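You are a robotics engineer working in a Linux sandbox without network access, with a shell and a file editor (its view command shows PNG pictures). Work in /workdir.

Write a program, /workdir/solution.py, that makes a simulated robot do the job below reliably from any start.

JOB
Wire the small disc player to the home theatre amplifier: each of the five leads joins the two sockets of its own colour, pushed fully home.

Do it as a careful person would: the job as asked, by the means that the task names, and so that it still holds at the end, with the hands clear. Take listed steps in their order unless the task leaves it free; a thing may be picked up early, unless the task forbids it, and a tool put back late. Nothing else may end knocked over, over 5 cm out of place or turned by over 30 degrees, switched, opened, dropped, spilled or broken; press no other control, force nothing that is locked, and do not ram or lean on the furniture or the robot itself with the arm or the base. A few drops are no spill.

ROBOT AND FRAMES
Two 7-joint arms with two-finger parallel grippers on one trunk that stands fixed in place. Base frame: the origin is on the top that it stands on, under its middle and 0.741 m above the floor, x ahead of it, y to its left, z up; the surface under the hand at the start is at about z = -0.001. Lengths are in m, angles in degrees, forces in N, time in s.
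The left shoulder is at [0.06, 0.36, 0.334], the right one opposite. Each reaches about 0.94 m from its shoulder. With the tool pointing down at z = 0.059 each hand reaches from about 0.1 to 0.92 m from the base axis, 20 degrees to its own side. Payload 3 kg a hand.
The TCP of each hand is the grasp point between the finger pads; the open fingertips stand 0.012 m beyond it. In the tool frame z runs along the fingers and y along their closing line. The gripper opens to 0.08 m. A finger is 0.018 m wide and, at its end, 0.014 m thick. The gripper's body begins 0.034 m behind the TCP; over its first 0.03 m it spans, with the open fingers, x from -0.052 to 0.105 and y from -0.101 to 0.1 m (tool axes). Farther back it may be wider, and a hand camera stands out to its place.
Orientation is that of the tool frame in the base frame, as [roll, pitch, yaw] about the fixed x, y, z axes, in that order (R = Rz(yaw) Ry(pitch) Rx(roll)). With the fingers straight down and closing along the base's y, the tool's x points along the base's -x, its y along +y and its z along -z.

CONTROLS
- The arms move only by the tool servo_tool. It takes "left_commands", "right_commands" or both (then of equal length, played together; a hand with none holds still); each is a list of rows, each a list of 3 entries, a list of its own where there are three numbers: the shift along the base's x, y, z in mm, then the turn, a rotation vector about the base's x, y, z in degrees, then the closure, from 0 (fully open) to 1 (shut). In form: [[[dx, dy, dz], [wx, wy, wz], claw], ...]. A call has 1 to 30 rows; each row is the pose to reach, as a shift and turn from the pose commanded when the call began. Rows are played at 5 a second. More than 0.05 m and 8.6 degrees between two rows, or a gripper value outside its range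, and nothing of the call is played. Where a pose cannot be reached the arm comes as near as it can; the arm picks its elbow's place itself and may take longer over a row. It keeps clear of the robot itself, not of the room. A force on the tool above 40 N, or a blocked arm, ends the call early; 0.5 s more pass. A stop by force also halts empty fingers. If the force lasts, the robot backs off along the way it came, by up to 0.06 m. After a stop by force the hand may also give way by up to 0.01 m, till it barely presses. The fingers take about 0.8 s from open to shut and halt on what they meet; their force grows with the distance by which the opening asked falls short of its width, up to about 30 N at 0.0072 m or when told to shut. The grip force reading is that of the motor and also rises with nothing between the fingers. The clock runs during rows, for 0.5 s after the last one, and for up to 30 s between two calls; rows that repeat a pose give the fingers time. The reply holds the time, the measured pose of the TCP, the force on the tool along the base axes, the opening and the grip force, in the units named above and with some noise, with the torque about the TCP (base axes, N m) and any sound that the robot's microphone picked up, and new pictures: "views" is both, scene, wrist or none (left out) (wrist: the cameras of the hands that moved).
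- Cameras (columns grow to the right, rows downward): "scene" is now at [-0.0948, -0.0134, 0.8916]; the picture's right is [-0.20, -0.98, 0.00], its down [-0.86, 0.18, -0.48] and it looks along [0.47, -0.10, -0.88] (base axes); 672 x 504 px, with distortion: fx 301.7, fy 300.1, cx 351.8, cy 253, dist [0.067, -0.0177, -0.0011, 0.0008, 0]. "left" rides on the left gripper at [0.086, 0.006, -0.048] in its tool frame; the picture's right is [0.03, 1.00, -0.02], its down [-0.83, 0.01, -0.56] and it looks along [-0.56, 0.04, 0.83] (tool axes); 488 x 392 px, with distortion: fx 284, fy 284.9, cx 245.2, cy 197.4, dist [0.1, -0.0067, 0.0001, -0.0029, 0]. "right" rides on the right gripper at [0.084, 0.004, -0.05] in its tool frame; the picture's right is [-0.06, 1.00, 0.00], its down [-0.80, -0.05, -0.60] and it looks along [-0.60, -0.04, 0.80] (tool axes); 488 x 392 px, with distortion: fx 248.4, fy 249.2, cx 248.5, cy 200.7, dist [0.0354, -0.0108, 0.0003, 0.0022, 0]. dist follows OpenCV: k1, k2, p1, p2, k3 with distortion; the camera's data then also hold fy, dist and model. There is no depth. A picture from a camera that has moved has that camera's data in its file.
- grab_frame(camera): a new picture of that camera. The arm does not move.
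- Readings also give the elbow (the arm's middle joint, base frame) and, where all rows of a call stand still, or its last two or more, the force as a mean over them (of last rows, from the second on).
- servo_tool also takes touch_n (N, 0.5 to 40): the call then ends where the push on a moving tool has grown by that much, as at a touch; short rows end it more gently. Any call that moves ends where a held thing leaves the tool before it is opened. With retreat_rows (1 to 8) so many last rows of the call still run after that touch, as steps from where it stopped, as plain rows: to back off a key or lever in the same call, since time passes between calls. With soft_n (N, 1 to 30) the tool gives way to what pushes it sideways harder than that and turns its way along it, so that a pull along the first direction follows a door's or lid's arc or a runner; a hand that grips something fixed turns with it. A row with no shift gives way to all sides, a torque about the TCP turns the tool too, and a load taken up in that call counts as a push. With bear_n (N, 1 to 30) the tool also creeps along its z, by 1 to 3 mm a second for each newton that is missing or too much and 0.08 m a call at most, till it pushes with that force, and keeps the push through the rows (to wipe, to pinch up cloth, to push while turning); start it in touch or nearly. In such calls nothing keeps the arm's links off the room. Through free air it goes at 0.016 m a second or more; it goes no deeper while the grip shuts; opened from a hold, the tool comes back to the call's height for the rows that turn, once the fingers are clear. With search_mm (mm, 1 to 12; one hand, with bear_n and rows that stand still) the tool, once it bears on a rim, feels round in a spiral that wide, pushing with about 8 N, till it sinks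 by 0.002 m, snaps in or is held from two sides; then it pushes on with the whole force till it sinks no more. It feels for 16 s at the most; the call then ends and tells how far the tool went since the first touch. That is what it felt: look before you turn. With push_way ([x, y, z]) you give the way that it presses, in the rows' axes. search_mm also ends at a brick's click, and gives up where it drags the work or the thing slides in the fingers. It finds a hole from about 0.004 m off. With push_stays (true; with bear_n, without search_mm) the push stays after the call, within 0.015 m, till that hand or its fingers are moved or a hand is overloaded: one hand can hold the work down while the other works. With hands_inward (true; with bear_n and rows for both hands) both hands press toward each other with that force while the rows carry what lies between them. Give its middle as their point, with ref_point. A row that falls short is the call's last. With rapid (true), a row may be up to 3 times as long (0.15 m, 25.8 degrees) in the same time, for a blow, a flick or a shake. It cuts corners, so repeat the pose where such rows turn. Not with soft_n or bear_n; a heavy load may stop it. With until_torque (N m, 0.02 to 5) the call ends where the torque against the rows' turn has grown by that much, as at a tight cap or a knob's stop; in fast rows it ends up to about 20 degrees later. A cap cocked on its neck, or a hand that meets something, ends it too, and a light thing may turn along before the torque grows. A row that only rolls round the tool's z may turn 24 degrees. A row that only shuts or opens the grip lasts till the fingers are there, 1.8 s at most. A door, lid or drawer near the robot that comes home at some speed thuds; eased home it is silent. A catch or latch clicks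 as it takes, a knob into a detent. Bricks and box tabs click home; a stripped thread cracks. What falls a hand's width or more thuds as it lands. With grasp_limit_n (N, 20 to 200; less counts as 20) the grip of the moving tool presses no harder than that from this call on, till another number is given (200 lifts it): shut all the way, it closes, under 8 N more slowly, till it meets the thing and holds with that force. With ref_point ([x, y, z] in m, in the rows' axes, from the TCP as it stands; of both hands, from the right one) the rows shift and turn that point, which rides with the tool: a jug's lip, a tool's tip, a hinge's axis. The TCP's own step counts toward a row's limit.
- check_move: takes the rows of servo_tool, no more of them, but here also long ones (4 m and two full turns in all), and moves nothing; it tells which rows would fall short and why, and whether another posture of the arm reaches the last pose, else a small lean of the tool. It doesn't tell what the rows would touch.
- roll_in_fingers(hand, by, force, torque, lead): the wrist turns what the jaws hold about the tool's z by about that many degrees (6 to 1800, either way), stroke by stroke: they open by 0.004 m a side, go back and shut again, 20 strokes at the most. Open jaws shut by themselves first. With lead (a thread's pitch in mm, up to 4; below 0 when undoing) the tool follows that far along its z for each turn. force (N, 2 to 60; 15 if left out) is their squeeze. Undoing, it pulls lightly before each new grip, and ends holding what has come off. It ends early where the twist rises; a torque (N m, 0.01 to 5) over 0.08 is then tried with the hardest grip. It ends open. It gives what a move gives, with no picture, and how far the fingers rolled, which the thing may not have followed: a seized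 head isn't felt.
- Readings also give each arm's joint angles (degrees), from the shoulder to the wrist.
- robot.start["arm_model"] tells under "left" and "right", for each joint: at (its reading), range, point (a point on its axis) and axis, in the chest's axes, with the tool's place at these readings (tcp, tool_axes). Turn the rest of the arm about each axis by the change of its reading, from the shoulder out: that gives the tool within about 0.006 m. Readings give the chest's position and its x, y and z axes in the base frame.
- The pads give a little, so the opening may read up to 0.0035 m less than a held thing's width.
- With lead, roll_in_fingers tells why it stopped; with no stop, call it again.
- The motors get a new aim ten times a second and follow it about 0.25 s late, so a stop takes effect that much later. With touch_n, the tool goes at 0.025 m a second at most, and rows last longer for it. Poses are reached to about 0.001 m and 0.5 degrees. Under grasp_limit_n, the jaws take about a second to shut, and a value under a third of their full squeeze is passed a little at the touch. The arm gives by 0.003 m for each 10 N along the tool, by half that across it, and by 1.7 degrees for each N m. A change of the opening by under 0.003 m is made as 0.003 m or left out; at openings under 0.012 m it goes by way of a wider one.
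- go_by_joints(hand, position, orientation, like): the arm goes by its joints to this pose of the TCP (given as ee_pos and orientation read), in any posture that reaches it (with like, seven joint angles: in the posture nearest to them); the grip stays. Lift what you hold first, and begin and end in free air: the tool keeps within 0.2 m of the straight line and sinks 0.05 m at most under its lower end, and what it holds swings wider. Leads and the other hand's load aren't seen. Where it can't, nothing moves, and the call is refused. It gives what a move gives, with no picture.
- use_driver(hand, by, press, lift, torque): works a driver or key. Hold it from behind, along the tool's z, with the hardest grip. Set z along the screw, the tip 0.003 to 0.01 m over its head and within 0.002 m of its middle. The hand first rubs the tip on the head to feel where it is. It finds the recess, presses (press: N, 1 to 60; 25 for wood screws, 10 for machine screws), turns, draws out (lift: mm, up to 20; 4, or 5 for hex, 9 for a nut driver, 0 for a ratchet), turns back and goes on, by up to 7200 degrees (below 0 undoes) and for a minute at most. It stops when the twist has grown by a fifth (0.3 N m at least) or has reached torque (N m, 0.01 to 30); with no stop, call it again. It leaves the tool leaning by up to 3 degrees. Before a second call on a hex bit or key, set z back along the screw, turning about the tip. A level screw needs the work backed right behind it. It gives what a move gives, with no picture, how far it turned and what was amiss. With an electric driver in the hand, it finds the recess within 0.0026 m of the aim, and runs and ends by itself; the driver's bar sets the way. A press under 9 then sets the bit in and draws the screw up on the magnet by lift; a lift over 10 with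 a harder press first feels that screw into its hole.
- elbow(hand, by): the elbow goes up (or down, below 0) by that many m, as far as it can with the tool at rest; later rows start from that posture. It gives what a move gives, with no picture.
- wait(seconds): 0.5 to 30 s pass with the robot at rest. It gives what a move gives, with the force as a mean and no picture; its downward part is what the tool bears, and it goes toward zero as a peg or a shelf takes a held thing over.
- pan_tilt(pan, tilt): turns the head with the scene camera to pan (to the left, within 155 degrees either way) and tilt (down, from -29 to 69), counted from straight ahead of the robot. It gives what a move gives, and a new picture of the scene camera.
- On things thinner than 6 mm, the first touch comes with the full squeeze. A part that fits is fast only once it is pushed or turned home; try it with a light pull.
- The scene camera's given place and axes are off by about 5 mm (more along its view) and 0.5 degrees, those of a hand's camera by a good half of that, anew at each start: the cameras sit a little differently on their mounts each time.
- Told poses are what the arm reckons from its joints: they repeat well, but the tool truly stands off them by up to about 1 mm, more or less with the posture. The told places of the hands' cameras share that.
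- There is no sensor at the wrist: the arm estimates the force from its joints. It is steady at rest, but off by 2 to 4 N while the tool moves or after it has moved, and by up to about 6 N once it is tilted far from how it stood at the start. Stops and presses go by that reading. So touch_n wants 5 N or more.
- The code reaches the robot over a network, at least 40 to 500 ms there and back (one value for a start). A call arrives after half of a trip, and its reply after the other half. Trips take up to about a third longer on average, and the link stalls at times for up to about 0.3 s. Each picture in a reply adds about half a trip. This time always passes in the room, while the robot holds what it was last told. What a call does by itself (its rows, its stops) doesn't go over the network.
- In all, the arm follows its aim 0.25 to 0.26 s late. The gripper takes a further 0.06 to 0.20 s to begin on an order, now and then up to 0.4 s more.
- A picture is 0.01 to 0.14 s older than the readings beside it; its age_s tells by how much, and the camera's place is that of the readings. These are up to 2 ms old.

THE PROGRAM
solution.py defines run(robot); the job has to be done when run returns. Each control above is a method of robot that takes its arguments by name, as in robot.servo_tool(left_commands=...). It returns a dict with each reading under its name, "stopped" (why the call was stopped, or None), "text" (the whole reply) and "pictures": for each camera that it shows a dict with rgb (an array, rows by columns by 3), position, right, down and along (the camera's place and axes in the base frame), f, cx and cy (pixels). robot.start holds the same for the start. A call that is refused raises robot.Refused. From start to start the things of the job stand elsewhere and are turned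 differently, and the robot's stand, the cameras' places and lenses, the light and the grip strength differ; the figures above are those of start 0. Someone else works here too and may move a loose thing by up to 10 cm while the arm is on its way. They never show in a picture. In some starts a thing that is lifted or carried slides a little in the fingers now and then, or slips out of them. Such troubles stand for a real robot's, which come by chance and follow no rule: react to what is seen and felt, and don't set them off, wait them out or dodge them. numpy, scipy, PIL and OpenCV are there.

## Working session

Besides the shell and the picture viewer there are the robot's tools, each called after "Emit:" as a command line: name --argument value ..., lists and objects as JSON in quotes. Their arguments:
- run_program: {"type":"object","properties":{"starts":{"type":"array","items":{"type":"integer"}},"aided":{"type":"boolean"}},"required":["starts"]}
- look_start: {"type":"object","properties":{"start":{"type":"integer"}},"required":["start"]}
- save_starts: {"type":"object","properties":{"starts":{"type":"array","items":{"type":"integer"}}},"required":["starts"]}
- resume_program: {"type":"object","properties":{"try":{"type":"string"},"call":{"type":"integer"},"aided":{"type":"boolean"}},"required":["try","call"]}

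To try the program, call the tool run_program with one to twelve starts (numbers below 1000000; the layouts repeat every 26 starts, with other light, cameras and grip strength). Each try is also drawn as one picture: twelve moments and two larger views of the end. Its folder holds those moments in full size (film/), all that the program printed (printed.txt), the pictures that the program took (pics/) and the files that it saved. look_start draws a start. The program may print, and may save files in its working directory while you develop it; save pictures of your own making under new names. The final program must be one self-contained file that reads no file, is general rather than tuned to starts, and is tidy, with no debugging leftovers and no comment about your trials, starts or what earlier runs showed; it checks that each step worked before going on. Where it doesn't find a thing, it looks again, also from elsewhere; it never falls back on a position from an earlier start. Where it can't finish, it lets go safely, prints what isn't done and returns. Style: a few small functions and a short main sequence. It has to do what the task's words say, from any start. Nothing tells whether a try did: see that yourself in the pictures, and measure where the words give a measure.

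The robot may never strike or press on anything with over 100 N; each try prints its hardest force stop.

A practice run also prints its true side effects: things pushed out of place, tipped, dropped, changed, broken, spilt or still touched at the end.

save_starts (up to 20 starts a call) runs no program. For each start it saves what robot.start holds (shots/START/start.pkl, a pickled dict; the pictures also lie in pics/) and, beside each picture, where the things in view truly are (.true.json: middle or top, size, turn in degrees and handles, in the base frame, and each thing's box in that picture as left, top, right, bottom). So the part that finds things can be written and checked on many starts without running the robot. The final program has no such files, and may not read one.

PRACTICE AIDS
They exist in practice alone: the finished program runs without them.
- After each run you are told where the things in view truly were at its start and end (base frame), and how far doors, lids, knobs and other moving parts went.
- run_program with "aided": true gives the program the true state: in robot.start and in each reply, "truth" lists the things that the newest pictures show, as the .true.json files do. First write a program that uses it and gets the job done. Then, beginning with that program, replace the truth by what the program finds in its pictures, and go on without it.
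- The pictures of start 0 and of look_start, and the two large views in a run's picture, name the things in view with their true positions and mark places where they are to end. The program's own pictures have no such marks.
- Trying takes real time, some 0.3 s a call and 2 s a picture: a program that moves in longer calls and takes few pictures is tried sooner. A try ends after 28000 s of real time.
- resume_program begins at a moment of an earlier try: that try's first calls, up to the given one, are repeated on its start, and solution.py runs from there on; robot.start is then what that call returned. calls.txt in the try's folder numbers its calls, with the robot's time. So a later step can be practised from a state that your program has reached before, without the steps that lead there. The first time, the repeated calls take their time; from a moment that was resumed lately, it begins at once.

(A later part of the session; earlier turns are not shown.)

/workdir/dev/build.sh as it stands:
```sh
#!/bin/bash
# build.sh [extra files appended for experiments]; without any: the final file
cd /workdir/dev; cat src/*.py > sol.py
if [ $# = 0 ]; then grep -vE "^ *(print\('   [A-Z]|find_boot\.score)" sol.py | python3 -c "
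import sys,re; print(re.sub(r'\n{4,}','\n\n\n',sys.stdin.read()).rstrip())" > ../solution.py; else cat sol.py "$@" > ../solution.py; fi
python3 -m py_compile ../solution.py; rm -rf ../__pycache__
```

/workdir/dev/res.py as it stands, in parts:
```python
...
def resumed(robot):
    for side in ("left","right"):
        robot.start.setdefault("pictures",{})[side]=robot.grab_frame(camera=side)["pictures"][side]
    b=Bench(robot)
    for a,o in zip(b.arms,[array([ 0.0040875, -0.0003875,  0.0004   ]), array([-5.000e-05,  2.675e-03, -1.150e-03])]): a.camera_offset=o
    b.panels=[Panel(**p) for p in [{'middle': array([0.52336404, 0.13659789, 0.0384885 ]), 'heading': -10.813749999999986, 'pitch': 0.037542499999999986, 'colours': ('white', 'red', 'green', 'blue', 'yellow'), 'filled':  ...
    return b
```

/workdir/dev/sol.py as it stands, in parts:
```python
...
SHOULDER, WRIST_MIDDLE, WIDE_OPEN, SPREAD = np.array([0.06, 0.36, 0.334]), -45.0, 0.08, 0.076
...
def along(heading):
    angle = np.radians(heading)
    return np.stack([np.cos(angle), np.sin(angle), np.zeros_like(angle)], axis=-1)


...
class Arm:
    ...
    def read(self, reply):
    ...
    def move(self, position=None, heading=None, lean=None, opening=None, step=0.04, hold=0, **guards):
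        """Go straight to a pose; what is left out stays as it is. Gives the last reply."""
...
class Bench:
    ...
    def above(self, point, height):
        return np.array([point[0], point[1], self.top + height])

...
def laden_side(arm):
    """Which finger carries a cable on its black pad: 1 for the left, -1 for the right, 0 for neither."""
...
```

```bash
cd /workdir/dev; cat src/b_panel.py src/d_plugs.py src/e_bench.py
```

```text
# ---------------------------------------------------------------- socket panels

@dataclass
class Panel:
    """The row of five sockets on a box: its middle socket and the heading into the box."""
    middle: np.ndarray
    heading: float
    pitch: float = SOCKET_PITCH
    colours: tuple = ()
    filled: set = field(default_factory=set)
    home: set = field(default_factory=set)

    @property
    def oversize(self):
        """By what share this set of things is larger than usual."""
        return self.pitch / SOCKET_PITCH - 1

    def socket(self, colour):
        return self.middle + leftward(self.heading) * self.pitch * (2 - self.colours.index(colour))


def spot_panels(view):
    """The rows of five coloured spots on black in a view from afar, the left one first."""
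    cell = 0.003
    x, y = np.meshgrid(np.arange(0.1, 0.9, cell), np.arange(-0.7, 0.7, cell))
    ground = np.stack([x, y, np.full_like(x, SOCKET_HEIGHT - 0.004)], axis=-1)
    level = np.log(np.nan_to_num(view.brightness(ground), nan=255.0) + 10)
    spots = level - ndimage.grey_opening(level, size=13)
    peaks = (spots == ndimage.maximum_filter(spots, size=7)) & (spots > 0.2)
    candidates = ground[peaks][np.argsort(-spots[peaks])[:120]]
    row = lattice([0], np.linspace(2.5, -2.5, 11), [0])

    def score(poses):
        rgb = view.colour(placed(row * poses[:, 4, None, None], poses[:, :3], poses[:, 3]))
        light, tint = np.log(rgb.max(axis=-1) + 10), tints(rgb[:, 1::2])[..., :4]
        rise = light[:, 1::2] - np.maximum(light[:, :-1:2], light[:, 2::2])
        variety = np.minimum(tint.max(axis=1) - np.median(tint, axis=1), 0.5).mean(axis=1)
        return np.nan_to_num(np.minimum(rise, 0.6).mean(axis=1) + rise.min(axis=1) / 2 + variety)

    poses = np.array([(*middle, heading, SOCKET_PITCH) for heading in np.arange(-75.0, 76.0, 3.0)
                      for middle in placed(row[1::2] * SOCKET_PITCH, candidates, heading).reshape(-1, 3)])
    panels = []
    while len(poses) and len(panels) < 2:
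        fits = [climb(score, pose, [0.002, 0.002, 0, 1.5, 0.001], 3) for pose in poses[np.argsort(-score(poses))[:80]]]
        pose, quality = max(fits, key=lambda fit: fit[1])
        if quality < 0.6:
            break
        panels.append(Panel(pose[:3], pose[3]))
        poses = poses[length(poses[:, :3] - pose[:3]) > 0.2]
    return sorted(panels, key=lambda panel: -panel.middle @ leftward(panels[0].heading))


def disc_scores(view, panel, poses, reach):
    """For each pose (middle, heading, pitch), how well each of the five discs shows; a plug hides the lower rim."""
    rim = np.tile(arc(0, 340, 18), (5, 1))
    centres = np.repeat(lattice([0], np.arange(2, -3, -1), [0]), 18, axis=0)
    edge = (centres + DISC_PER_PITCH * rim) * poses[:, 4, None, None]
    inner, outer = (view.colour(placed(edge + out * rim, poses[:, :3], poses[:, 3])).reshape(-1, 5, 18, 3)
                    for out in (-reach, reach))
    edges = contrast(inner.max(axis=-1), outer.max(axis=-1))
    scores = edges.mean(axis=2)
    for k, colour in enumerate(panel.colours):
        shown = slice(10 if colour in panel.filled else 18)
        coloured = (hue(inner[:, k, shown]) == COLOURS.index(colour)).mean(axis=1)
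        scores[:, k] = edges[:, k, shown].mean(axis=1) * np.minimum(3 * coloured, 1)
    return scores


def fit_panel(panel, views, doubt, discs=3, shift_only=False):
    """Move a panel to where it shows, within `doubt` of its last place. Tells whether so many discs show."""
    def refine(guesses, reach, halvings):
        steps = np.array([1, 1, 0, 0, 0] if shift_only else [1, 1, 1, 700, 0.2 * (len(views) > 1)]) * reach / 2
        return climb(lambda poses: sum(disc_scores(view, panel, poses, reach).mean(axis=1) for view in views),
                     guesses, steps, halvings)

    last, span = np.array([*panel.middle, panel.heading, panel.pitch]), np.arange(-doubt, doubt + 1e-6, 0.004)
    turn = 0 if shift_only else 4 * np.ceil(60 * doubt)
    rough = [refine(last + lattice(span, span, [0], [by], [0]), 0.003, 1)[0] for by in np.arange(-turn, turn + 1, 4)]
    fits = [refine(guess, 0.0015, 2) for guess in [last, *rough]]
    pose, _ = refine(max(fits, key=lambda fit: fit[1])[0], 0.0006, 4)
    shows = np.sum(disc_scores(views[0], panel, pose[None], 0.0015) > 0.25) >= discs
    if shows:
        panel.middle, panel.heading, panel.pitch = pose[:3], pose[3], pose[4]
    return shows


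def socket_colours(panel, views):
    """The colours of the sockets from left to right."""
    ring = lattice([0], [-0.005, 0.005], [-0.005, 0.005])
    centres = placed(lattice([0], np.arange(2, -3, -1) * panel.pitch, [0]), panel.middle, panel.heading)
    tint = tints(np.nanmedian([view.colour(placed(ring, centres, panel.heading)) for view in views], axis=(0, 2)))
    return tuple(COLOURS[k] for k in linear_sum_assignment(np.nan_to_num(tint), maximize=True)[1])


# ---------------------------------------------------------------- loose plugs

@dataclass
class Plug:
    """A loose plug, how clearly it shows (0: not at all), and its cable's course from `hidden` behind its boot."""
    colour: str
    middle: np.ndarray
    heading: float
    quality: float
    cable: np.ndarray = None
    hidden: float = 0.0

    def outline(self):
        body = lattice(np.linspace(-BODY_HALF, BODY_HALF, 9), [-0.005, 0.005], [0])
        axis = lattice(np.linspace(BOOT_END, PIN_END, 16), [0], [0])
        return placed(np.vstack([body, axis]), self.middle, self.heading)


class Chart:
    """A view redrawn from straight above, as how far each lead's colour stands out from the bench."""

    def __init__(self, view, centre, half_size, cell=0.001):
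        self.view, self.corner, self.cell = view, centre - (half_size, half_size, 0), cell
        steps = np.arange(0, 2 * half_size, cell)
        self.ground = self.corner + np.stack(np.meshgrid(steps, steps, [0.0], indexing="ij"), axis=-1)[:, :, 0]
        rgb = view.colour(self.ground)
        self.seen = ~np.isnan(rgb[..., 0])
        coarse = rgb[::5, ::5]
        coarse = coarse[tuple(ndimage.distance_transform_edt(~self.seen[::5, ::5], return_indices=True)[1])]
        bench = cv2.resize(ndimage.median_filter(coarse, size=(11, 11, 1)), rgb.shape[:2])
        gain = np.log(rgb.max(axis=-1) + 10) - np.log(bench.max(axis=-1) + 10)
        tint, plain = tints(rgb), tints(bench)
        plain[..., 4] = np.maximum(plain[..., 4], np.log(0.75 * bench[..., 1] + 10))
        self.tint, excess = np.nan_to_num(tint), np.minimum(tint, tint - plain)
        excess[..., 4] -= np.maximum(tint[..., :4].max(axis=-1) - 0.2, 0)
        self.layers = np.nan_to_num(np.dstack([excess / TYPICAL_TINT, -gain / 0.7])).astype(np.float32)

    def at(self, layer, points):
        cells = np.moveaxis((points - self.corner)[..., :2] / self.cell, -1, 0)
        return ndimage.map_coordinates(layer, cells, order=1)

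    def plug_scores(self, colour, poses):
        """How like a plug each pose (x, y, heading) looks: a coloured body, a black boot, then the cable."""
        tint, dark = self.layers[..., COLOURS.index(colour)], self.layers[..., 5]

        def mean(layer, ahead, aside):
            points = placed(lattice(ahead, aside, [0]) / 1000, poses * (1, 1, 0), poses[:, 2])
            return np.tanh(np.maximum(self.at(layer, points), 0)).mean(axis=1)

        body = np.minimum(mean(tint, [2, 5, 8, 11.5], [-4, -2, 2, 4]), mean(tint, [-2, -5, -8, -11.5], [-4, -2, 2, 4]))
        around = mean(tint, [-11, -6, 0, 6, 11], [-7.5, 7.5]) + mean(tint, [-18, -15, 15, 18], [-4, 4])
        boot, cable = mean(dark, [-20.5, -18, -15.5], [-1.2, 1.2]), mean(tint, [-26, -29, -32], [0])
        return body - around / 2 + (np.minimum(boot, body) + np.minimum(cable, body)) / 2

    def plugs(self, colour):
        """The few most plug-like things of this colour."""
        thick = ndimage.uniform_filter(np.minimum(self.layers[..., COLOURS.index(colour)], 1), 11)[::3, ::3]
        places = self.ground[::3, ::3][thick > 0.25][np.argsort(-thick[thick > 0.25])[:500]]
        guesses = (places[:, None] * (1, 1, 0) + lattice([0], [0], np.arange(0, 360, 12))).reshape(-1, 3)
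        scores, found = self.plug_scores(colour, guesses), []
        while len(found) < 4 and np.any(scores > 0.45):
            best = guesses[np.argmax(scores)]
            pose, quality = climb(lambda poses: self.plug_scores(colour, poses), best, [0.001, 0.001, 3], 3)
            found.append(Plug(colour, np.array([*pose[:2], self.corner[2]]), wrapped(pose[2]), quality))
            scores[length((guesses - best)[:, :2]) < 0.009] = 0
        return found

    def cables(self):
        """For each colour, points on the thin lines of that colour."""
        tint, disc = self.tint / CABLE_TINT, cv2.getStructuringElement(cv2.MORPH_ELLIPSE, (9, 9))
        ridges = np.dstack([cv2.morphologyEx(tint[..., k], cv2.MORPH_TOPHAT, disc) for k in range(5)])
        ridges = np.minimum(ridges, self.layers[..., :5] + (0.2, 0.2, 0.3, 0.1, 0))[::2, ::2]
        ridges[..., 4] = np.minimum(ridges[..., 4], 0.36)
        strongest = np.where(ridges.max(axis=-1) > 0.35, ridges.argmax(axis=-1), -1)
        return {colour: self.ground[::2, ::2][strongest == k] for k, colour in enumerate(COLOURS)}

    def remoteness(self, points):
        """How far each point lies from below the camera; very far where the camera does not see it."""
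        return length((points - self.view.origin)[:, :2]) + (self.at(np.float32(self.seen), points) < 0.5)


def follow(points, start, heading, span):
    """A course in centimetre steps along the cable that leaves this place, as far as its points go."""
    tree, turns = cKDTree(points[:, :2]), np.arange(-48.0, 49.0, 6.0)

    def nearness(places):
        return np.exp(-(tree.query(places[..., :2], k=3)[0].mean(axis=-1) / 0.003) ** 2)

    paths, headings, scores = start[None, None], np.array([heading]), np.zeros(1)
    for _ in range(round(span / 0.01)):
        headings, paths = (headings[:, None] + turns).ravel(), np.repeat(paths, len(turns), axis=0)
        stretch = placed(lattice([0.005, 0.01], [0], [0]), paths[:, -1], headings)
        fresh = length(paths - stretch[:, -1:]).min(axis=1) > 0.006
        scores = (scores[:, None] - (turns / 60) ** 2).ravel() + fresh * nearness(stretch).mean(axis=1)
        best = np.argsort(-scores)[:150]
        paths, headings, scores = np.hstack([paths, stretch[:, -1:]])[best], headings[best], scores[best]
    return paths[0, :max(np.argmax(np.cumsum(nearness(paths[0]) - 0.35)) + 1, 4)]


def distinct(plugs, count):
    """The best few of these sightings that are convincing and not of the same plug."""
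    kept = []
    for plug in sorted(plugs, key=lambda plug: -plug.quality):
        if plug.quality > 0.75 and not any(
                abs((plug.middle - other.middle) @ leftward(other.heading)) < 0.009
                and length(plug.middle - other.middle) < 0.02 for other in kept):
            kept.append(plug)
    return kept[:count]


# ---------------------------------------------------------------- the boxes

class Bench:
    """The two arms, and what is known of the two boxes and the top they stand on."""

    def __init__(self, robot):
        self.robot = robot
        self.arms = [Arm(robot, "left"), Arm(robot, "right")]
        self.panels, self.top = [], 0.0
        self.plugs, self.cables = [], {}
        self.tried = {colour: [] for colour in COLOURS}

    @property
    def heading(self):
        return np.mean([panel.heading for panel in self.panels])

    def point(self, ahead, left, up):
        """A place counted from the top, midway between the two rows of sockets."""
        middle = np.mean([panel.middle for panel in self.panels], axis=0) * (1, 1, 0)
        return middle + ahead * along(self.heading) + left * leftward(self.heading) + (self.top + up) * UP

    def above(self, point, height):
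        return np.array([point[0], point[1], self.top + height])

    def open_panels(self, colour):
        return [panel for panel in self.panels if colour not in panel.filled]

    def ends(self, colour):
        return [plug for plug in self.plugs if plug.colour == colour]

    def undone(self):
        return [colour for colour in COLOURS if sum(colour in panel.home for panel in self.panels) < 2]

    def left_of_middle(self, points):
        return (points - self.point(0, 0, 0)) @ leftward(self.heading)

    def side(self, panel):
        return 1 if panel is self.panels[0] else -1

    def queue(self):
        """The leads yet to wire: a begun one, then those that will cover fewest loose plugs; a failing one waits."""
        def turn(colour):
            left, right = (self.left_of_middle(panel.socket(colour)) for panel in self.panels)
            others = np.array([self.left_of_middle(plug.middle) for plug in self.plugs if plug.colour != colour])
            covered = np.interp(np.minimum(left - others, others - right), [-0.03, 0.07], [0, 1]).sum()
            tries = len(self.tried[colour])
            return tries // 6, not tries and len(self.open_panels(colour)) == 2, covered

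        return sorted(filter(self.open_panels, COLOURS), key=turn)

    def take_arm(self, arm):
        for other in self.arms:
            if other is not arm:
                other.park(self.point(0, 0.2 * other.sign, 0))
        return arm


def head_views(bench):
    """The head's view at the start, then more of them with the arms out of the way."""
    yield View(bench.robot.start["pictures"]["scene"])
    for pan, tilt in ((0, 60), (-25, 55), (25, 55), (0, 45)):
        for arm in bench.arms:
            arm.swing(arm.shoulder + (0.36, 0.0, 0.03), 0.0, 0.0)
        yield View(bench.robot.pan_tilt(pan=pan, tilt=tilt)["pictures"]["scene"])


def measure_panel(bench, arm, panel):
    """Look at a row of sockets from two sides, for its place, spacing and colours. Tells whether all five show."""
    for _ in range(3):
        views, expected = [], panel.middle
        for side in (0.035, -0.035):
            place = expected - 0.085 * along(panel.heading) + side * leftward(panel.heading)
            arm.swing(bench.above(place, TRAVEL_HEIGHT), panel.heading, LEAN)
            views.append(arm.look())
        if not fit_panel(panel, views, 0.055):
            break
        if length(panel.middle - expected) < 0.025:
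            panel.colours = socket_colours(panel, views)
            return fit_panel(panel, views, 0.004, discs=5)
    return False


def find_boxes(bench):
    """Spot both rows of sockets with the head camera, then measure them with the camera of one hand."""
    for view in head_views(bench):
        bench.panels = spot_panels(view)
        if len(bench.panels) < 2:
            continue
        raise_hands(bench)
        arm = bench.take_arm(min(bench.arms, key=lambda arm: max(
            arm.strain(panel.middle - 0.085 * along(panel.heading), panel.heading) for panel in bench.panels)))
        if all(measure_panel(bench, arm, panel) for panel in bench.panels):
            bench.top = np.mean([panel.middle[2] - HEIGHT_PER_PITCH * panel.pitch for panel in bench.panels])
            return
    raise Setback("the two rows of sockets were not found")


def raise_hands(bench, ahead=-0.11, aside=0.16, lean=-25.0):
    """Each hand goes to look down on its own half of the bench."""
    for arm in sorted(bench.arms, key=lambda arm: arm.parked):
        arm.swing(bench.point(ahead, aside * arm.sign, 0.26), bench.heading, lean)


def chart_of(bench, view, centre, half_size):
    """What a view shows of the top, without the boxes and the plugs in them."""
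    for panel in bench.panels:
        view.blank(placed(lattice([0, BOX_DEPTH], [-BOX_HALF_WIDTH, BOX_HALF_WIDTH], [-SOCKET_HEIGHT, 0.03]),
                          panel.middle, panel.heading))
        for colour in panel.filled:
            view.blank(placed(lattice([-0.028, 0], *[[-0.008, 0.008]] * 2), panel.socket(colour), panel.heading))
    return Chart(view, bench.above(centre, AXIS_HEIGHT), half_size)


def cable_points(bench, charts):
    """Where each cable runs, by the camera that is nearest; close to a socket it hangs in the air."""
    parts = {colour: [] for colour in COLOURS}
    for chart in charts:
        for colour, points in chart.cables().items():
            points = points[chart.remoteness(points) < np.min([c.remoteness(points) for c in charts], axis=0) + 0.02]
            for panel in bench.panels:
                if colour in panel.filled:
                    away, rays = length(points - panel.socket(colour)), chart.view.origin - points
                    rise = np.interp(away, [0.06, 0.17], [SOCKET_HEIGHT - AXIS_HEIGHT, 0])
                    points = points + rays * (rise / rays[:, 2])[:, None]
            parts[colour].append(points)
    return {colour: np.vstack(parts[colour]) for colour in COLOURS}


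def far_end(bench, colour, start, heading):
    """The end that a lead's cable leads to from this place, even if its plug is hidden.

    The course from a plug that shows at that end is cut short where it has strayed onto the near half.
    """
    start = min(bench.cables[colour], key=lambda point: length((point - start)[:2]), default=start)
    course = follow(bench.cables[colour], bench.above(start, AXIS_HEIGHT), heading, CABLE_LENGTH - 0.06)
    for plug in bench.ends(colour) if len(bench.open_panels(colour)) == 1 else []:
        strayed = [k for k in range(6, len(plug.cable)) if length(course[:32 - k] - plug.cable[k]).min() < 0.008]
        plug.cable = plug.cable[:min(strayed, default=None)]
    heading, hidden = heading_of(course[-1] - course[-3]), CABLE_LENGTH - 0.02 - 0.01 * len(course)
    loose_part = course[::-1][:max(len(course) - 17, 2)]
    return Plug(colour, course[-1] - BOOT_END * along(heading), heading, 0.0, loose_part, hidden)


def trace_lead(bench, colour):
    """Follow a lead's cable from each end that is known, and add the end that this brings to light."""
    ends, plugged = bench.ends(colour), [panel for panel in bench.panels if colour in panel.filled]
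    for plug in ends:
        boot = plug.middle + BOOT_END * along(plug.heading)
        plug.cable = follow(bench.cables[colour], boot, plug.heading + 180, 0.25)
    if plugged:
        boot = plugged[0].socket(colour) + (BOOT_END - BODY_HALF) * along(plugged[0].heading)
        bench.plugs.append(far_end(bench, colour, boot, plugged[0].heading + 180))
    elif len(ends) == 1:
        other = far_end(bench, colour, ends[0].cable[0], ends[0].heading + 180)
        bench.plugs += [other] * (other.hidden < 0.13)
    elif not ends and len(bench.cables[colour]):
        inner = bench.cables[colour][len(bench.cables[colour]) // 2]
        tip = min((far_end(bench, colour, inner, way) for way in range(0, 360, 60)), key=lambda end: end.hidden)
        bench.plugs.append(far_end(bench, colour, tip.cable[0], tip.heading + 180))


def survey(bench):
    """Find the boxes, the cables and the loose plugs; from further places too if the next lead lacks a plug."""
    charts, sightings = [], {colour: [] for colour in bench.queue()}
    for ahead, aside, lean in ((-0.11, 0.16, -25.0), (-0.16, 0.16, -42.0), (-0.08, 0.24, -20.0)):
        raise_hands(bench, ahead, aside, lean)
        for arm, panel in zip(bench.arms, bench.panels):
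            view = arm.look()
            if len(charts) < 2 and not fit_panel(panel, [view], 0.012):
                fit_panel(panel, [view], 0.11)
            charts.append(chart_of(bench, view, bench.point(-0.17, aside * arm.sign, 0), 0.3))
            for colour, seen in sightings.items():
                seen += charts[-1].plugs(colour)
        bench.plugs = [plug for colour, seen in sightings.items()
                       for plug in distinct(seen, len(bench.open_panels(colour)))]
        if all(len(bench.ends(colour)) == len(bench.open_panels(colour)) for colour in bench.queue()[:1]):
            break
    bench.cables = cable_points(bench, charts)
    for colour in sightings:
        trace_lead(bench, colour)
```

Emit:
resume_program --try "035_start113" --call 141

```text
start 113: the program ran to its end; ended at 271 s after 13 calls; force stops 0; side effects: set yellow lead is still touched; picture: runs/036_start113/film.png
truly, at the start (base frame, m): green signal lead middle [0.328, 0.275, 0.001]; green signal plug middle [0.459, 0.258, 0.004], turned 70.0 degrees; green signal plug middle [0.439, 0.204, 0.004], turned 70.0 degrees; white signal lead middle [0.307, 0.09, 0.001]; white signal plug middle [0.423, 0.11, 0.004], turned 86.0 degrees; white signal plug middle [0.442, 0.094, 0.004], turned 113.0 degrees; yellow signal lead middle [0.28, -0.05, 0.002]; yellow signal plug middle [0.389, 0.025, 0.004], turned 112.0 degrees; yellow signal plug middle [0.409, -0.029, 0.004], turned 114.0 degrees; red signal lead middle [0.235, -0.125, 0.003]; red signal plug middle [0.362, -0.146, 0.004], turned 70.0 degrees; red signal plug middle [0.354, -0.182, 0.004], turned 71.0 degrees; blue signal lead middle [0.214, -0.161, 0.002]; blue signal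 plug middle [0.325, -0.239, 0.004], turned 48.0 degrees; blue signal plug middle [0.287, -0.261, 0.004], turned 55.0 degrees; home theatre amplifier middle [0.521, -0.208, 0.046], turned -102.0 degrees
truly, at the end (base frame, m): green signal lead middle [0.328, 0.275, 0.001]; green signal plug middle [0.459, 0.258, 0.004], turned 70.0 degrees; green signal plug middle [0.439, 0.204, 0.004], turned 70.0 degrees; white signal lead middle [0.307, 0.09, 0.001]; white signal plug middle [0.423, 0.11, 0.004], turned 86.0 degrees; white signal plug middle [0.442, 0.094, 0.004], turned 113.0 degrees; yellow signal lead middle [0.339, -0.014, 0.037]; yellow signal plug middle [0.498, 0.064, 0.038], turned 80.0 degrees; yellow signal plug middle [0.343, -0.038, 0.022], turned -176.0 degrees; red signal lead middle [0.261, -0.091, 0.003]; red signal plug middle [0.388, -0.127, 0.004], turned 51.0 degrees; red signal plug middle [0.356, -0.182, 0.004], turned 66.0 degrees; blue signal lead middle [0.218, -0.157, 0.002]; blue signal plug middle [0.325, -0.239, 0.004], turned 45.0 degrees; blue signal plug middle [0.287, -0.261, 0.004], turned 55.0 degrees; home theatre amplifier middle [0.521, -0.208, 0.046], turned -102.0 degrees
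```

```bash
cd /workdir/dev; cat pv.py lg.sh mkres.py x6.py; cat ../runs/036_start113/log.txt; ./lg.sh 035_start113 128 160
```

```text
import sys,rl,cv2,numpy as np
from mont import mont
# pv.py cols scale crop(x0,x1,y0,y1 or -) run:k,k,k ...
cols,sc,crop=int(sys.argv[1]),float(sys.argv[2]),sys.argv[3]
ims=[];lab=[]
for a in sys.argv[4:]:
    run,ks=a.split(':'); L=rl.load(run)
    for k in ks.split(','):
        for c,p in L[int(k)][2]['pictures'].items():
            i=p['rgb'][:,:,::-1] if c=='scene' else p['rgb'][::-1,::-1,::-1]
            if crop!='-': x0,x1,y0,y1=map(int,crop.split(',')); i=i[y0:y1,x0:x1]
            ims.append(cv2.resize(np.ascontiguousarray(i),None,fx=sc,fy=sc,interpolation=cv2.INTER_CUBIC if sc>1 else cv2.INTER_AREA)); lab.append(k)
mont(ims,cols,'m.png',lab)
#!/bin/bash
# lg.sh RUN FROM TO
awk -v a=$2 -v b=$3 '/^#/{k=substr($1,2)+0} k>=a&&k<=b' /workdir/runs/$1/log.txt | grep -v grab_frame | sed -E 's/stopped in row ([0-9]+) \([a-z ]+\): the force on the tool /STOP\1 /; s/ servo / /' | cut -c1-${4:-150}
# mkres.py run k(log index of the last call before a survey or pick): writes res.py with resumed(robot) -> bench
import sys,rl,numpy as np
from sol import *
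run,k=sys.argv[1],int(sys.argv[2])
L=rl.load(run); b=Bench(rl.Fake(L)); N=[x[3] for x in L[:k] if x[0]=='note'][-1] if sys.argv[3:] else [x[3] for x in L[k:] if x[0]=='note'][0]
print('call',k-sum(x[0]=='note' for x in L[:k]),'t',L[k][2].get('t'))
np.set_printoptions(precision=8,legacy='1.25')
open('res.py','w').write(f'''
from numpy import array
def resumed(robot):
    for side in ("left","right"):
        robot.start.setdefault("pictures",{{}})[side]=robot.grab_frame(camera=side)["pictures"][side]
    b=Bench(robot)
    for a,o in zip(b.arms,{[a.camera_offset for a in b.arms]!r}): a.camera_offset=o
    b.panels=[Panel(**p) for p in {[{**p,'home':set(p['filled'])} for p in N['panels']]!r}]; b.top={N['top']!r}
    return b
''')
def run(robot):
    global MOST_STEPS
    MOST_STEPS=4
    b=resumed(robot); wire(b)
#0  start r t257.1 p[0.2995, -0.0511, 0.0144] o[-179.7, -0.2, -171.9] F[1.0, 2.9, 2.2] g0.0013  stopped in row 11 (right hand): the force on the tool changed by as much as was asked; the commanded pose now lies on the row's line, as far along as 
#1 grab_frame left
#2 grab_frame right
#3 look servo r t259.2 p[0.2995, -0.051, 0.0145] o[-179.7, -0.1, -171.9] F[1.2, 2.5, 0.4] g0.0013  
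#4 grab_frame right
#5  servo r t261.2 p[0.2992, -0.052, 0.039] o[-179.8, -0.1, -171.9] F[0.1, 0.9, -1.2] g0.0013  
#6 look servo r t262.3 p[0.2993, -0.0518, 0.0389] o[-179.7, -0.1, -171.9] F[0.0, 0.9, -1.1] g0.0013  
#7 grab_frame right
#8  servo r t265.0 p[0.2993, -0.0518, 0.0389] o[-179.7, -0.1, -171.9] F[0.1, 1.1, -1.2] g0.0255  
#9 laden_side/look servo r t266.0 p[0.2993, -0.0518, 0.0389] o[-179.7, -0.1, -171.9] F[0.1, 1.1, -1.2] g0.0255  
#10 grab_frame right
   MARKS [0. 8.]
#11  servo r t269.2 p[0.299, -0.052, 0.0839] o[-179.8, -0.1, -171.9] F[-0.1, 2.0, -1.3] g0.0253  
#12 laden_side/look servo r t270.3 p[0.299, -0.052, 0.0838] o[-179.8, -0.1, -171.9] F[-0.1, 2.0, -1.1] g0.0255  
#13 grab_frame right
   MARKS [ 0. 22.]
#129 pick_up/take_arm/park/swing go_by l t220.8 p[0.549, 0.1562, 0.5843] o[-179.7, 74.9, 157.7] F[-3.2, 0.5, 0.1] g0.08  
#130 pick_up r t222.4 p[0.3386, -0.1622, 0.2592] o[179.9, -25.0, 168.5] F[-0.3, 1.9, 0.8] g0.0122  
#131 pick_up/swing go_by r t224.6 p[0.3788, -0.09, 0.1242] o[-179.9, -0.3, 179.7] F[-0.9, 0.9, -0.7] g0.0122  
#132 pick_up/look r t225.6 p[0.3788, -0.09, 0.124] o[-179.9, -0.3, 179.7] F[-0.8, 0.9, -0.6] g0.0122  
   AIM -1.5294117647058698
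#134 pick_up/reach r t227.4 p[0.3791, -0.0921, 0.0889] o[180.0, 0.2, -179.8] F[0.9, 3.0, -1.4] g0.0122  
#135 pick_up/reach r t230.8 p[0.3788, -0.0905, 0.0263] o[180.0, 0.2, -179.8] F[-0.4, 3.8, -2.0] g0.0122  
#136 pick_up/press r t235.4 p[0.379, -0.0907, 0.0111] o[180.0, 0.2, -179.8] F[-1.3, 2.8, -1.6] g0.0122  STOP19 changed by as much as was asked; the co
   TOUCH 0.020845775708967784
#137 pick_up r t236.8 p[0.3791, -0.0907, 0.0111] o[180.0, 0.2, -179.8] F[-1.2, 2.7, -1.3] g0.0013  
   GAP 1.3
#138 pick_up/reach r t238.5 p[0.3786, -0.0919, 0.039] o[180.0, -0.2, 179.7] F[0.6, 1.1, -1.6] g0.0013  
#139 pick_up/holds_colour/look r t239.6 p[0.3786, -0.0919, 0.0388] o[180.0, -0.2, 179.7] F[0.5, 1.1, -1.5] g0.0013  
   LAY [ 0.2993 -0.0517 -0.0009] 8.42562500000001
#141 lay_down/<genexpr> r t244.9 p[0.3786, -0.0917, 0.1143] o[180.0, -0.2, 179.7] F[0.2, 3.1, -2.5] g0.0013  
#142 lay_down/<genexpr> r t248.6 p[0.33, -0.0473, 0.1309] o[179.7, 0.4, -171.2] F[2.8, 3.0, 0.5] g0.0013  
#143 lay_down/<genexpr> r t254.0 p[0.2995, -0.0518, 0.0231] o[-179.7, -0.2, -171.9] F[1.4, 4.7, -0.3] g0.0013  
#144 lay_down/press r t257.1 p[0.2998, -0.0511, 0.0143] o[-179.7, -0.2, -171.9] F[1.0, 2.9, 2.2] g0.0013  STOP11 changed by as much as was asked; the 
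#145 lay_down r t259.0 p[0.2997, -0.051, 0.0146] o[-179.7, -0.2, -171.9] F[1.0, 2.2, -1.2] g0.0462  
#146 shed_cable r t260.2 p[0.2995, -0.0514, 0.0501] o[-179.8, -0.1, -171.9] F[1.4, 1.8, -1.5] g0.0462  
#147 shed_cable/laden_side/look r t261.3 p[0.2995, -0.0513, 0.0497] o[-179.7, -0.2, -171.9] F[1.5, 1.9, -1.3] g0.0462  
   LADEN -1
#149 shed_cable r t264.0 p[0.2997, -0.0519, 0.0163] o[-179.7, -0.2, -171.9] F[0.9, 0.4, -0.1] g0.0462  
#150 shed_cable r t269.9 p[0.2996, -0.0519, 0.0164] o[-179.7, -0.2, -171.9] F[1.0, 0.3, -0.2] g0.0762  
#151 shed_cable r t272.1 p[0.3045, -0.0864, 0.016] o[-179.7, -0.2, -171.9] F[-0.3, 1.0, 1.1] g0.0762  
#152 shed_cable r t273.4 p[0.3043, -0.0861, 0.0491] o[-179.7, -0.1, -171.9] F[0.4, 1.3, -1.4] g0.0762  
#153 shed_cable/laden_side/look r t274.4 p[0.3043, -0.0862, 0.0488] o[-179.7, -0.2, -171.9] F[0.4, 1.2, -1.4] g0.0762  
   LADEN -1
#155 shed_cable r t277.1 p[0.3045, -0.0863, 0.0164] o[-179.7, -0.2, -171.9] F[1.6, 1.4, -0.4] g0.0762  
#156 shed_cable r t278.3 p[0.3044, -0.0862, 0.0166] o[-179.7, -0.2, -171.9] F[1.5, 1.4, -0.5] g0.0762  
#157 shed_cable r t280.6 p[0.3088, -0.1212, 0.0164] o[-179.8, -0.2, -171.9] F[0.9, 0.7, -1.9] g0.0762  
#158 shed_cable r t281.9 p[0.3095, -0.1208, 0.0497] o[-179.7, -0.2, -171.9] F[0.1, 2.1, -0.1] g0.0762  
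#159 shed_cable/laden_side/look r t282.9 p[0.3095, -0.1208, 0.0494] o[-179.7, -0.2, -171.9] F[0.0, 2.1, -0.1] g0.0762  
   LADEN -1
```

```bash
cd /workdir/dev; ls ../runs/036_start113/pics; cat mont.py
```

```text
174_left.json
174_left.png
175_right.json
175_right.png
177_right.json
177_right.png
181_right.json
181_right.png
184_right.json
184_right.png
187_right.json
187_right.png
import sys, cv2, numpy as np
def mont(ims, cols, out, labels=None):
    h=max(i.shape[0] for i in ims); w=max(i.shape[1] for i in ims)
    T=[]
    for k,i in enumerate(ims):
        t=np.zeros((h,w,3),np.uint8); t[:i.shape[0],:i.shape[1]]=i
        if labels: cv2.putText(t,str(labels[k]),(3,14),0,0.5,(255,0,255),1)
        T.append(t)
    while len(T)%cols: T.append(T[0]*0)
    cv2.imwrite(out,np.vstack([np.hstack(T[k:k+cols]) for k in range(0,len(T),cols)]))
if __name__=='__main__':
    cols=int(sys.argv[1]); sc=float(sys.argv[2]); fs=sys.argv[3:]
    ims=[]
    for f in fs:
        i=cv2.imread(f)
        if 'left' in f or 'right' in f: i=i[::-1,::-1]
        ims.append(cv2.resize(i,None,fx=sc,fy=sc,interpolation=cv2.INTER_CUBIC if sc>1 else cv2.INTER_AREA))
    mont(ims,cols,'/workdir/dev/m.png',[f.split('/')[-1][:-4] for f in fs])
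```

```bash
cd /workdir/dev; python3 pv.py 2 1.2 - 036_start113:4,7,10,13
```

```text
(no output)
```

View /workdir/dev/m.png

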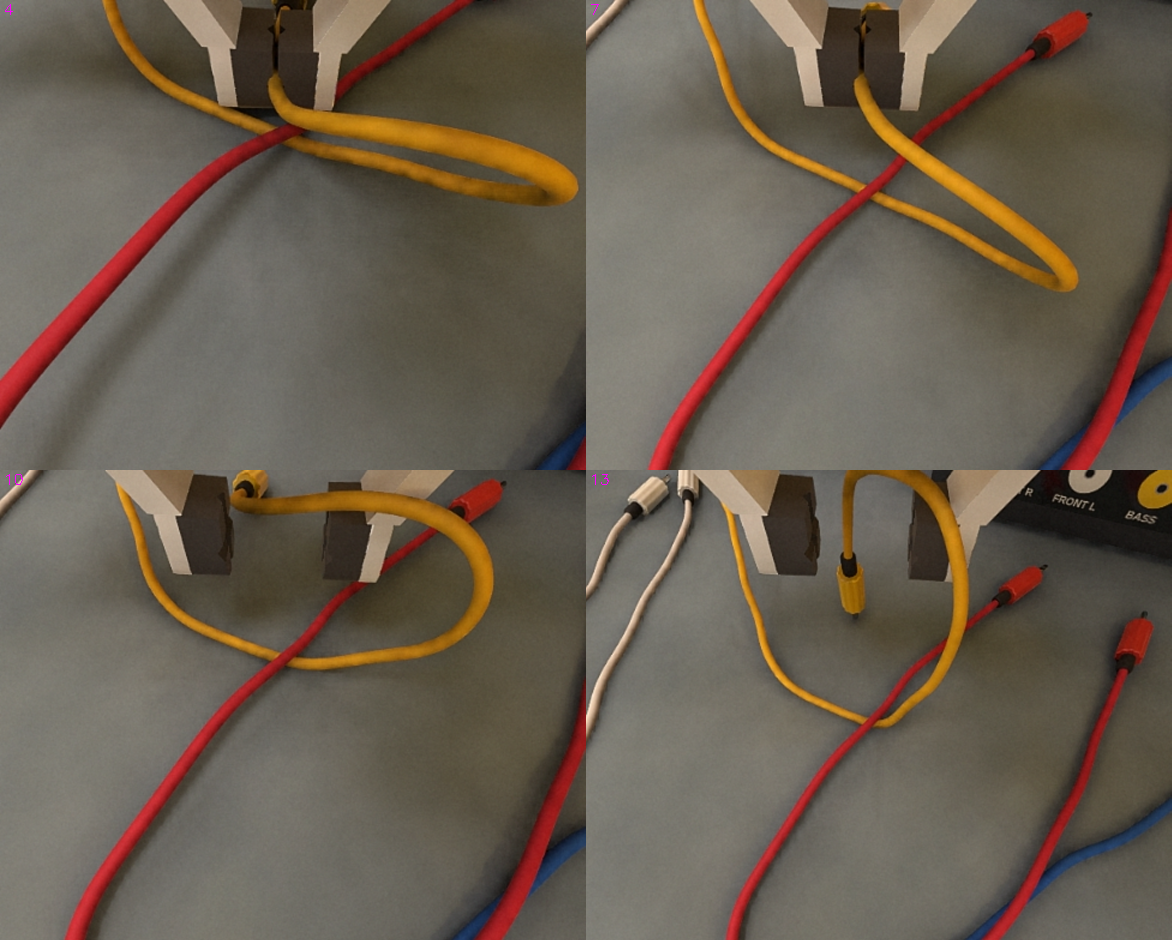

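```bash
cd /workdir/dev; cat > x11.py <<'E'
def bank(arm,deg,**g):
    n=int(np.ceil(abs(deg)/7))
    rows=[[[0,0,0],(along(arm.heading)*deg*k/n).tolist(),1-arm.opening/WIDE_OPEN] for k in range(1,n+1)]
    return arm.read(arm.robot.servo_tool(**{arm.side+'_commands':rows+rows[-1:]*2},**g))
def run(robot):
    b=resumed(robot); arm=min(b.arms,key=lambda a:a.position[2]); arm.opening=float(arm.gap)
    arm.move(b.above(arm.position,0.06),touch_n=8); s=laden_side(arm)
    arm.move(b.above(arm.position,0.12),touch_n=8); s=laden_side(arm) or s
    arm.move(opening=SPREAD,hold=4); laden_side(arm)
    for k in range(3):
        bank(arm,s*22,touch_n=12); laden_side(arm)
    bank(arm,-s*66); laden_side(arm)
E
python3 mkres.py 035_start113 145 prev; ./build.sh res.py x11.py dbg2.py dbg.py; ./lg.sh 035_start107 560 575; ./lg.sh 035_start117 566 582
```

```text
call 142 t 259.0
#560 pick_up l t874.6 p[0.3006, -0.2618, 0.0047] o[-180.0, -0.1, -141.1] F[-2.0, 0.3, 0.0] g0.0018  
   GAP 1.8
#561 pick_up/reach l t876.2 p[0.301, -0.2617, 0.0319] o[179.8, 0.3, -141.1] F[-2.7, 1.4, -0.5] g0.0018  
#562 pick_up/holds_colour/look l t877.1 p[0.3009, -0.2617, 0.0317] o[179.8, 0.3, -141.1] F[-2.4, 1.5, -0.6] g0.0018  
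   LAY [ 0.3019 -0.2025 -0.0088] 34.92874999999995
#564 lay_down/<genexpr> l t882.3 p[0.3011, -0.2613, 0.1053] o[-179.9, -0.1, -141.1] F[-0.8, 1.0, -1.9] g0.0018  
#565 lay_down/<genexpr> l t890.4 p[0.3904, -0.14, 0.2116] o[-179.9, -0.1, -145.1] F[-1.8, 0.1, -1.2] g0.0018  
#566 lay_down/<genexpr> l t900.0 p[0.3024, -0.203, 0.0149] o[-179.9, 0.0, -145.1] F[-1.3, 1.2, 0.0] g0.0018  
#567 lay_down/press l t902.7 p[0.3019, -0.2031, 0.0085] o[-179.9, 0.0, -145.2] F[-0.3, 1.4, 0.3] g0.0018  STOP10 changed by as much as was asked; the 
#568 lay_down l t904.4 p[0.302, -0.2031, 0.0092] o[180.0, 0.1, -145.2] F[0.1, 1.4, 0.3] g0.0754  
#569 shed_cable l t905.5 p[0.3017, -0.2026, 0.0407] o[180.0, 0.1, -145.2] F[-0.5, 0.4, -2.2] g0.0757  
#570 shed_cable/laden_side/look l t906.4 p[0.3016, -0.203, 0.0407] o[180.0, 0.1, -145.2] F[-0.4, 0.3, -2.1] g0.0757  
   LADEN 0
#572 let_go l t908.2 p[0.2922, -0.2104, 0.1168] o[-180.0, 0.1, -145.1] F[-1.7, 0.9, -1.3] g0.0757  
#573 let_go l t909.3 p[0.2922, -0.2104, 0.1166] o[-180.0, 0.1, -145.1] F[-1.7, 1.1, -1.4] g0.0796  
#574 survey/raise_hands/swing go_by l t911.4 p[0.2732, -0.0272, 0.2458] o[178.5, -24.7, -143.3] F[9.7, -4.4, -16.0] g0.0801  
#575 survey/raise_hands/swing go_by r t914.3 p[0.4547, -0.2907, 0.2511] o[-179.9, -24.9, -145.4] F[-2.1, 0.1, -1.2] g0.0798  
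#566 pick_up/reach r t864.6 p[0.3253, -0.0406, 0.0337] o[-179.7, -0.2, -132.1] F[-0.5, -0.8, 0.1] g0.0025  
#567 pick_up/holds_colour/look r t865.4 p[0.3254, -0.0407, 0.0334] o[-179.7, -0.2, -132.1] F[-0.5, -0.8, 0.1] g0.0025  
   LAY [ 0.3404 -0.1719 -0.0062] 91.28187500000001
#569 lay_down/<genexpr> r t870.6 p[0.3255, -0.0407, 0.1089] o[179.9, 0.2, -132.2] F[-0.4, -2.2, -1.9] g0.0025  
#570 lay_down/<genexpr> r t872.6 p[0.3383, -0.0641, 0.1086] o[179.8, -0.1, -88.8] F[-0.2, 0.7, 0.8] g0.0025  
#571 lay_down/<genexpr> r t876.6 p[0.3406, -0.1147, 0.0655] o[-179.5, 0.5, -88.2] F[-0.3, 2.3, -2.3] g0.0025  STOP3 changed by as much as was asked; t
   TAUT
#572 lay_down r t880.2 p[0.3219, -0.0399, 0.0639] o[179.8, -0.4, -132.2] F[-0.1, 1.6, 0.5] g0.0025  
#573 lay_down r t882.7 p[0.3238, -0.0396, 0.0183] o[179.7, -0.3, -132.2] F[-2.0, 0.1, 1.0] g0.0025  
#574 lay_down/press r t885.7 p[0.3239, -0.039, 0.0063] o[179.8, -0.3, -132.2] F[-2.4, -0.7, 1.0] g0.0025  
#575 lay_down r t887.3 p[0.3239, -0.0389, 0.0072] o[179.8, -0.3, -132.3] F[-1.5, -0.3, 0.6] g0.0763  
#576 shed_cable r t888.3 p[0.3237, -0.0391, 0.0438] o[179.8, -0.1, -132.2] F[-1.5, 0.0, -0.2] g0.0763  
#577 shed_cable/laden_side/look r t889.1 p[0.3239, -0.039, 0.0437] o[179.8, -0.1, -132.2] F[-1.5, -0.2, -0.4] g0.0763  
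   LADEN 0
#579 let_go r t890.7 p[0.3154, -0.0478, 0.1183] o[179.8, 0.0, -132.2] F[-0.6, -0.6, -1.3] g0.0763  
#580 let_go r t892.0 p[0.3156, -0.0477, 0.1179] o[179.7, 0.0, -132.1] F[-0.8, -0.6, -1.4] g0.0799  
#581 survey/raise_hands/swing go_by r t894.1 p[0.4006, -0.1699, 0.2483] o[178.3, -25.0, -167.9] F[5.5, 7.4, -21.8] g0.0796  
#582 survey/raise_hands/swing go_by l t896.9 p[0.3377, 0.1433, 0.2532] o[179.9, -25.2, -168.6] F[0.1, 1.7, -0.5] g0.0796  
```

Emit:
resume_program --try "035_start113" --call 142

```text
start 113: the program ran to its end; ended at 289 s after 23 calls; force stops 0; side effects: none; picture: runs/037_start113/film.png
truly, at the start (base frame, m): green signal lead middle [0.328, 0.275, 0.001]; green signal plug middle [0.459, 0.258, 0.004], turned 70.0 degrees; green signal plug middle [0.439, 0.204, 0.004], turned 70.0 degrees; white signal lead middle [0.307, 0.09, 0.001]; white signal plug middle [0.423, 0.11, 0.004], turned 86.0 degrees; white signal plug middle [0.442, 0.094, 0.004], turned 113.0 degrees; yellow signal lead middle [0.28, -0.05, 0.002]; yellow signal plug middle [0.389, 0.025, 0.004], turned 112.0 degrees; yellow signal plug middle [0.409, -0.029, 0.004], turned 114.0 degrees; red signal lead middle [0.235, -0.125, 0.003]; red signal plug middle [0.362, -0.146, 0.004], turned 70.0 degrees; red signal plug middle [0.354, -0.182, 0.004], turned 71.0 degrees; blue signal lead middle [0.214, -0.161, 0.002]; blue signal plug middle [0.325, -0.239, 0.004], turned 48.0 degrees; blue signal plug middle [0.287, -0.261, 0.004], turned 55.0 degrees; home theatre amplifier middle [0.521, -0.208, 0.046], turned -102.0 degrees
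truly, at the end (base frame, m): green signal lead middle [0.328, 0.275, 0.001]; green signal plug middle [0.459, 0.258, 0.004], turned 70.0 degrees; green signal plug middle [0.439, 0.204, 0.004], turned 70.0 degrees; white signal lead middle [0.307, 0.09, 0.001]; white signal plug middle [0.423, 0.11, 0.004], turned 86.0 degrees; white signal plug middle [0.442, 0.094, 0.004], turned 113.0 degrees; yellow signal lead middle [0.341, 0.0, 0.026]; yellow signal plug middle [0.498, 0.064, 0.038], turned 80.0 degrees; yellow signal plug middle [0.382, -0.028, 0.007], turned -118.0 degrees; red signal lead middle [0.267, -0.075, 0.003]; red signal plug middle [0.387, -0.106, 0.004], turned 47.0 degrees; red signal plug middle [0.359, -0.185, 0.004], turned 57.0 degrees; blue signal lead middle [0.227, -0.148, 0.002]; blue signal plug middle [0.324, -0.238, 0.004], turned 37.0 degrees; blue signal plug middle [0.286, -0.261, 0.004], turned 47.0 degrees; home theatre amplifier middle [0.521, -0.208, 0.046], turned -102.0 degrees
```

```bash
cd /workdir/dev; cat > allp.sh <<'E'
#!/bin/bash
# allp.sh COLS SCALE RUN: all pictures of a resumed run
ks=$(grep -E '^#[0-9]+ grab_frame' /workdir/runs/$3/log.txt | tail -n +3 | sed -E 's/^#([0-9]+).*/\1/' | paste -sd,)
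python3 pv.py $1 $2 - $3:$ks; grep -E 'MARKS|stopped|thud|pop|Look' /workdir/runs/$3/log.txt | cut -c1-130 | paste -sd' '
E
chmod +x allp.sh; ./allp.sh 4 0.7 037_start113
```

```text
   MARKS [ 0. 18.]    MARKS [ 0. 17.]    MARKS [ 0. 15.]    MARKS [ 0. 16.]    MARKS [ 0. 35.]    MARKS [0. 0.]    MARKS [0. 0.]
```

View /workdir/dev/m.png

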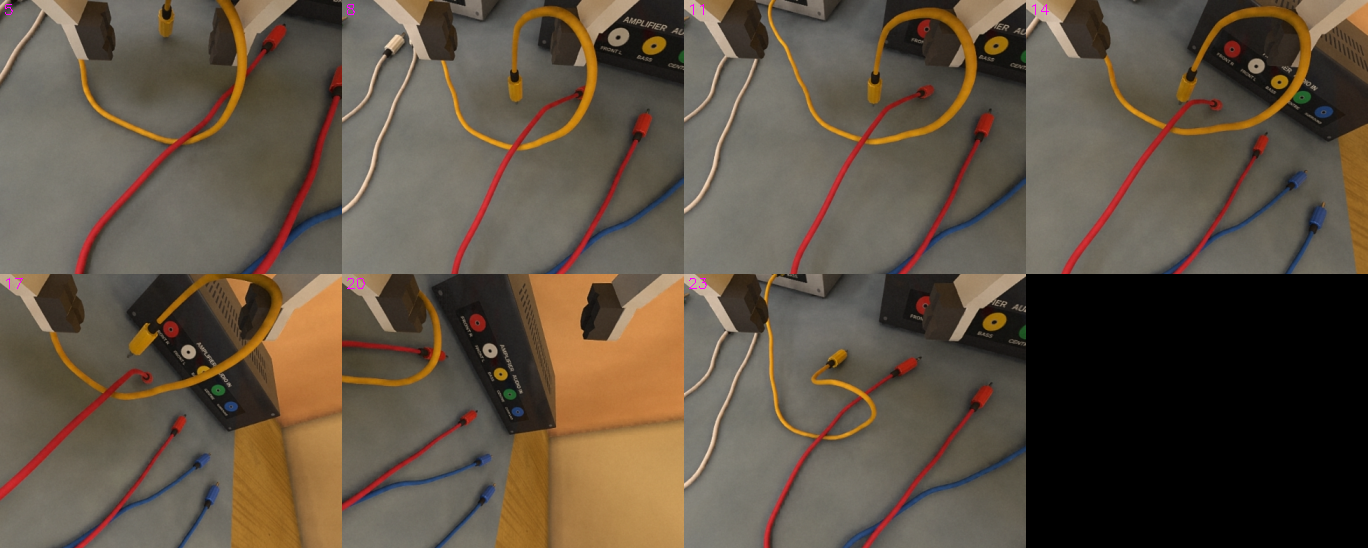

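```bash
cd /workdir/dev; python3 mkres.py 035_start107 568 prev; ./build.sh res.py x11.py dbg2.py dbg.py; cp res.py res107.py; python3 mkres.py 035_start117 575 prev; cp res.py res117.py
```

```text
call 556 t 904.4
call 561 t 887.3
```

Emit:
resume_program --try "035_start107" --call 556

```text
start 107: the program ran to its end; ended at 929 s after 23 calls; force stops 0; side effects: set red lead is still touched; picture: runs/038_start107/film.png
truly, at the start (base frame, m): green signal lead middle [0.204, -0.106, -0.003]; green signal plug middle [0.209, 0.017, -0.002], turned 177.0 degrees; green signal plug middle [0.255, 0.016, -0.002], turned 149.0 degrees; white signal lead middle [0.231, -0.128, -0.003]; white signal plug middle [0.321, -0.026, -0.002], turned 124.0 degrees; white signal plug middle [0.35, -0.076, -0.002], turned 121.0 degrees; yellow signal lead middle [0.319, -0.268, -0.004]; yellow signal plug middle [0.364, -0.143, -0.002], turned 148.0 degrees; yellow signal plug middle [0.414, -0.174, -0.002], turned 148.0 degrees; red signal lead middle [0.347, -0.286, 0.0]; red signal plug middle [0.487, -0.208, -0.002], turned 105.0 degrees; red signal plug middle [0.454, -0.332, -0.002], turned 104.0 degrees; blue signal lead middle [0.425, -0.396, -0.005]; blue signal plug middle [0.555, -0.36, -0.002], turned 108.0 degrees; blue signal plug middle [0.549, -0.394, -0.002], turned 99.0 degrees; home theatre amplifier middle [0.612, -0.167, 0.041], turned -54.0 degrees
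truly, at the end (base frame, m): green signal lead middle [0.244, -0.109, -0.002]; green signal plug middle [0.209, 0.016, -0.002], turned -165.0 degrees; green signal plug middle [0.263, 0.014, -0.002], turned -173.0 degrees; white signal lead middle [0.337, -0.101, 0.013]; white signal plug middle [0.317, 0.089, 0.033], turned 125.0 degrees; white signal plug middle [0.504, -0.198, 0.033], turned 126.0 degrees; yellow signal lead middle [0.372, -0.192, 0.022]; yellow signal plug middle [0.406, -0.041, 0.033], turned 125.0 degrees; red signal lead middle [0.371, -0.243, 0.054]; red signal plug middle [0.481, -0.166, 0.033], turned 126.0 degrees; blue signal lead middle [0.425, -0.396, -0.005]; home theatre amplifier middle [0.612, -0.167, 0.041], turned -54.0 degrees; small disc player middle [0.448, 0.083, 0.027], turned -56.0 degrees
```

```bash
cd /workdir/dev; ./build.sh res117.py x11.py dbg2.py dbg.py; ./allp.sh 4 0.7 038_start107
```

```text
   MARKS [ 0. 23.]    MARKS [0. 0.]    MARKS [0. 0.]    MARKS [0. 0.]    MARKS [ 0. 10.]    MARKS [ 0. 11.]    MARKS [ 0. 26.]
```

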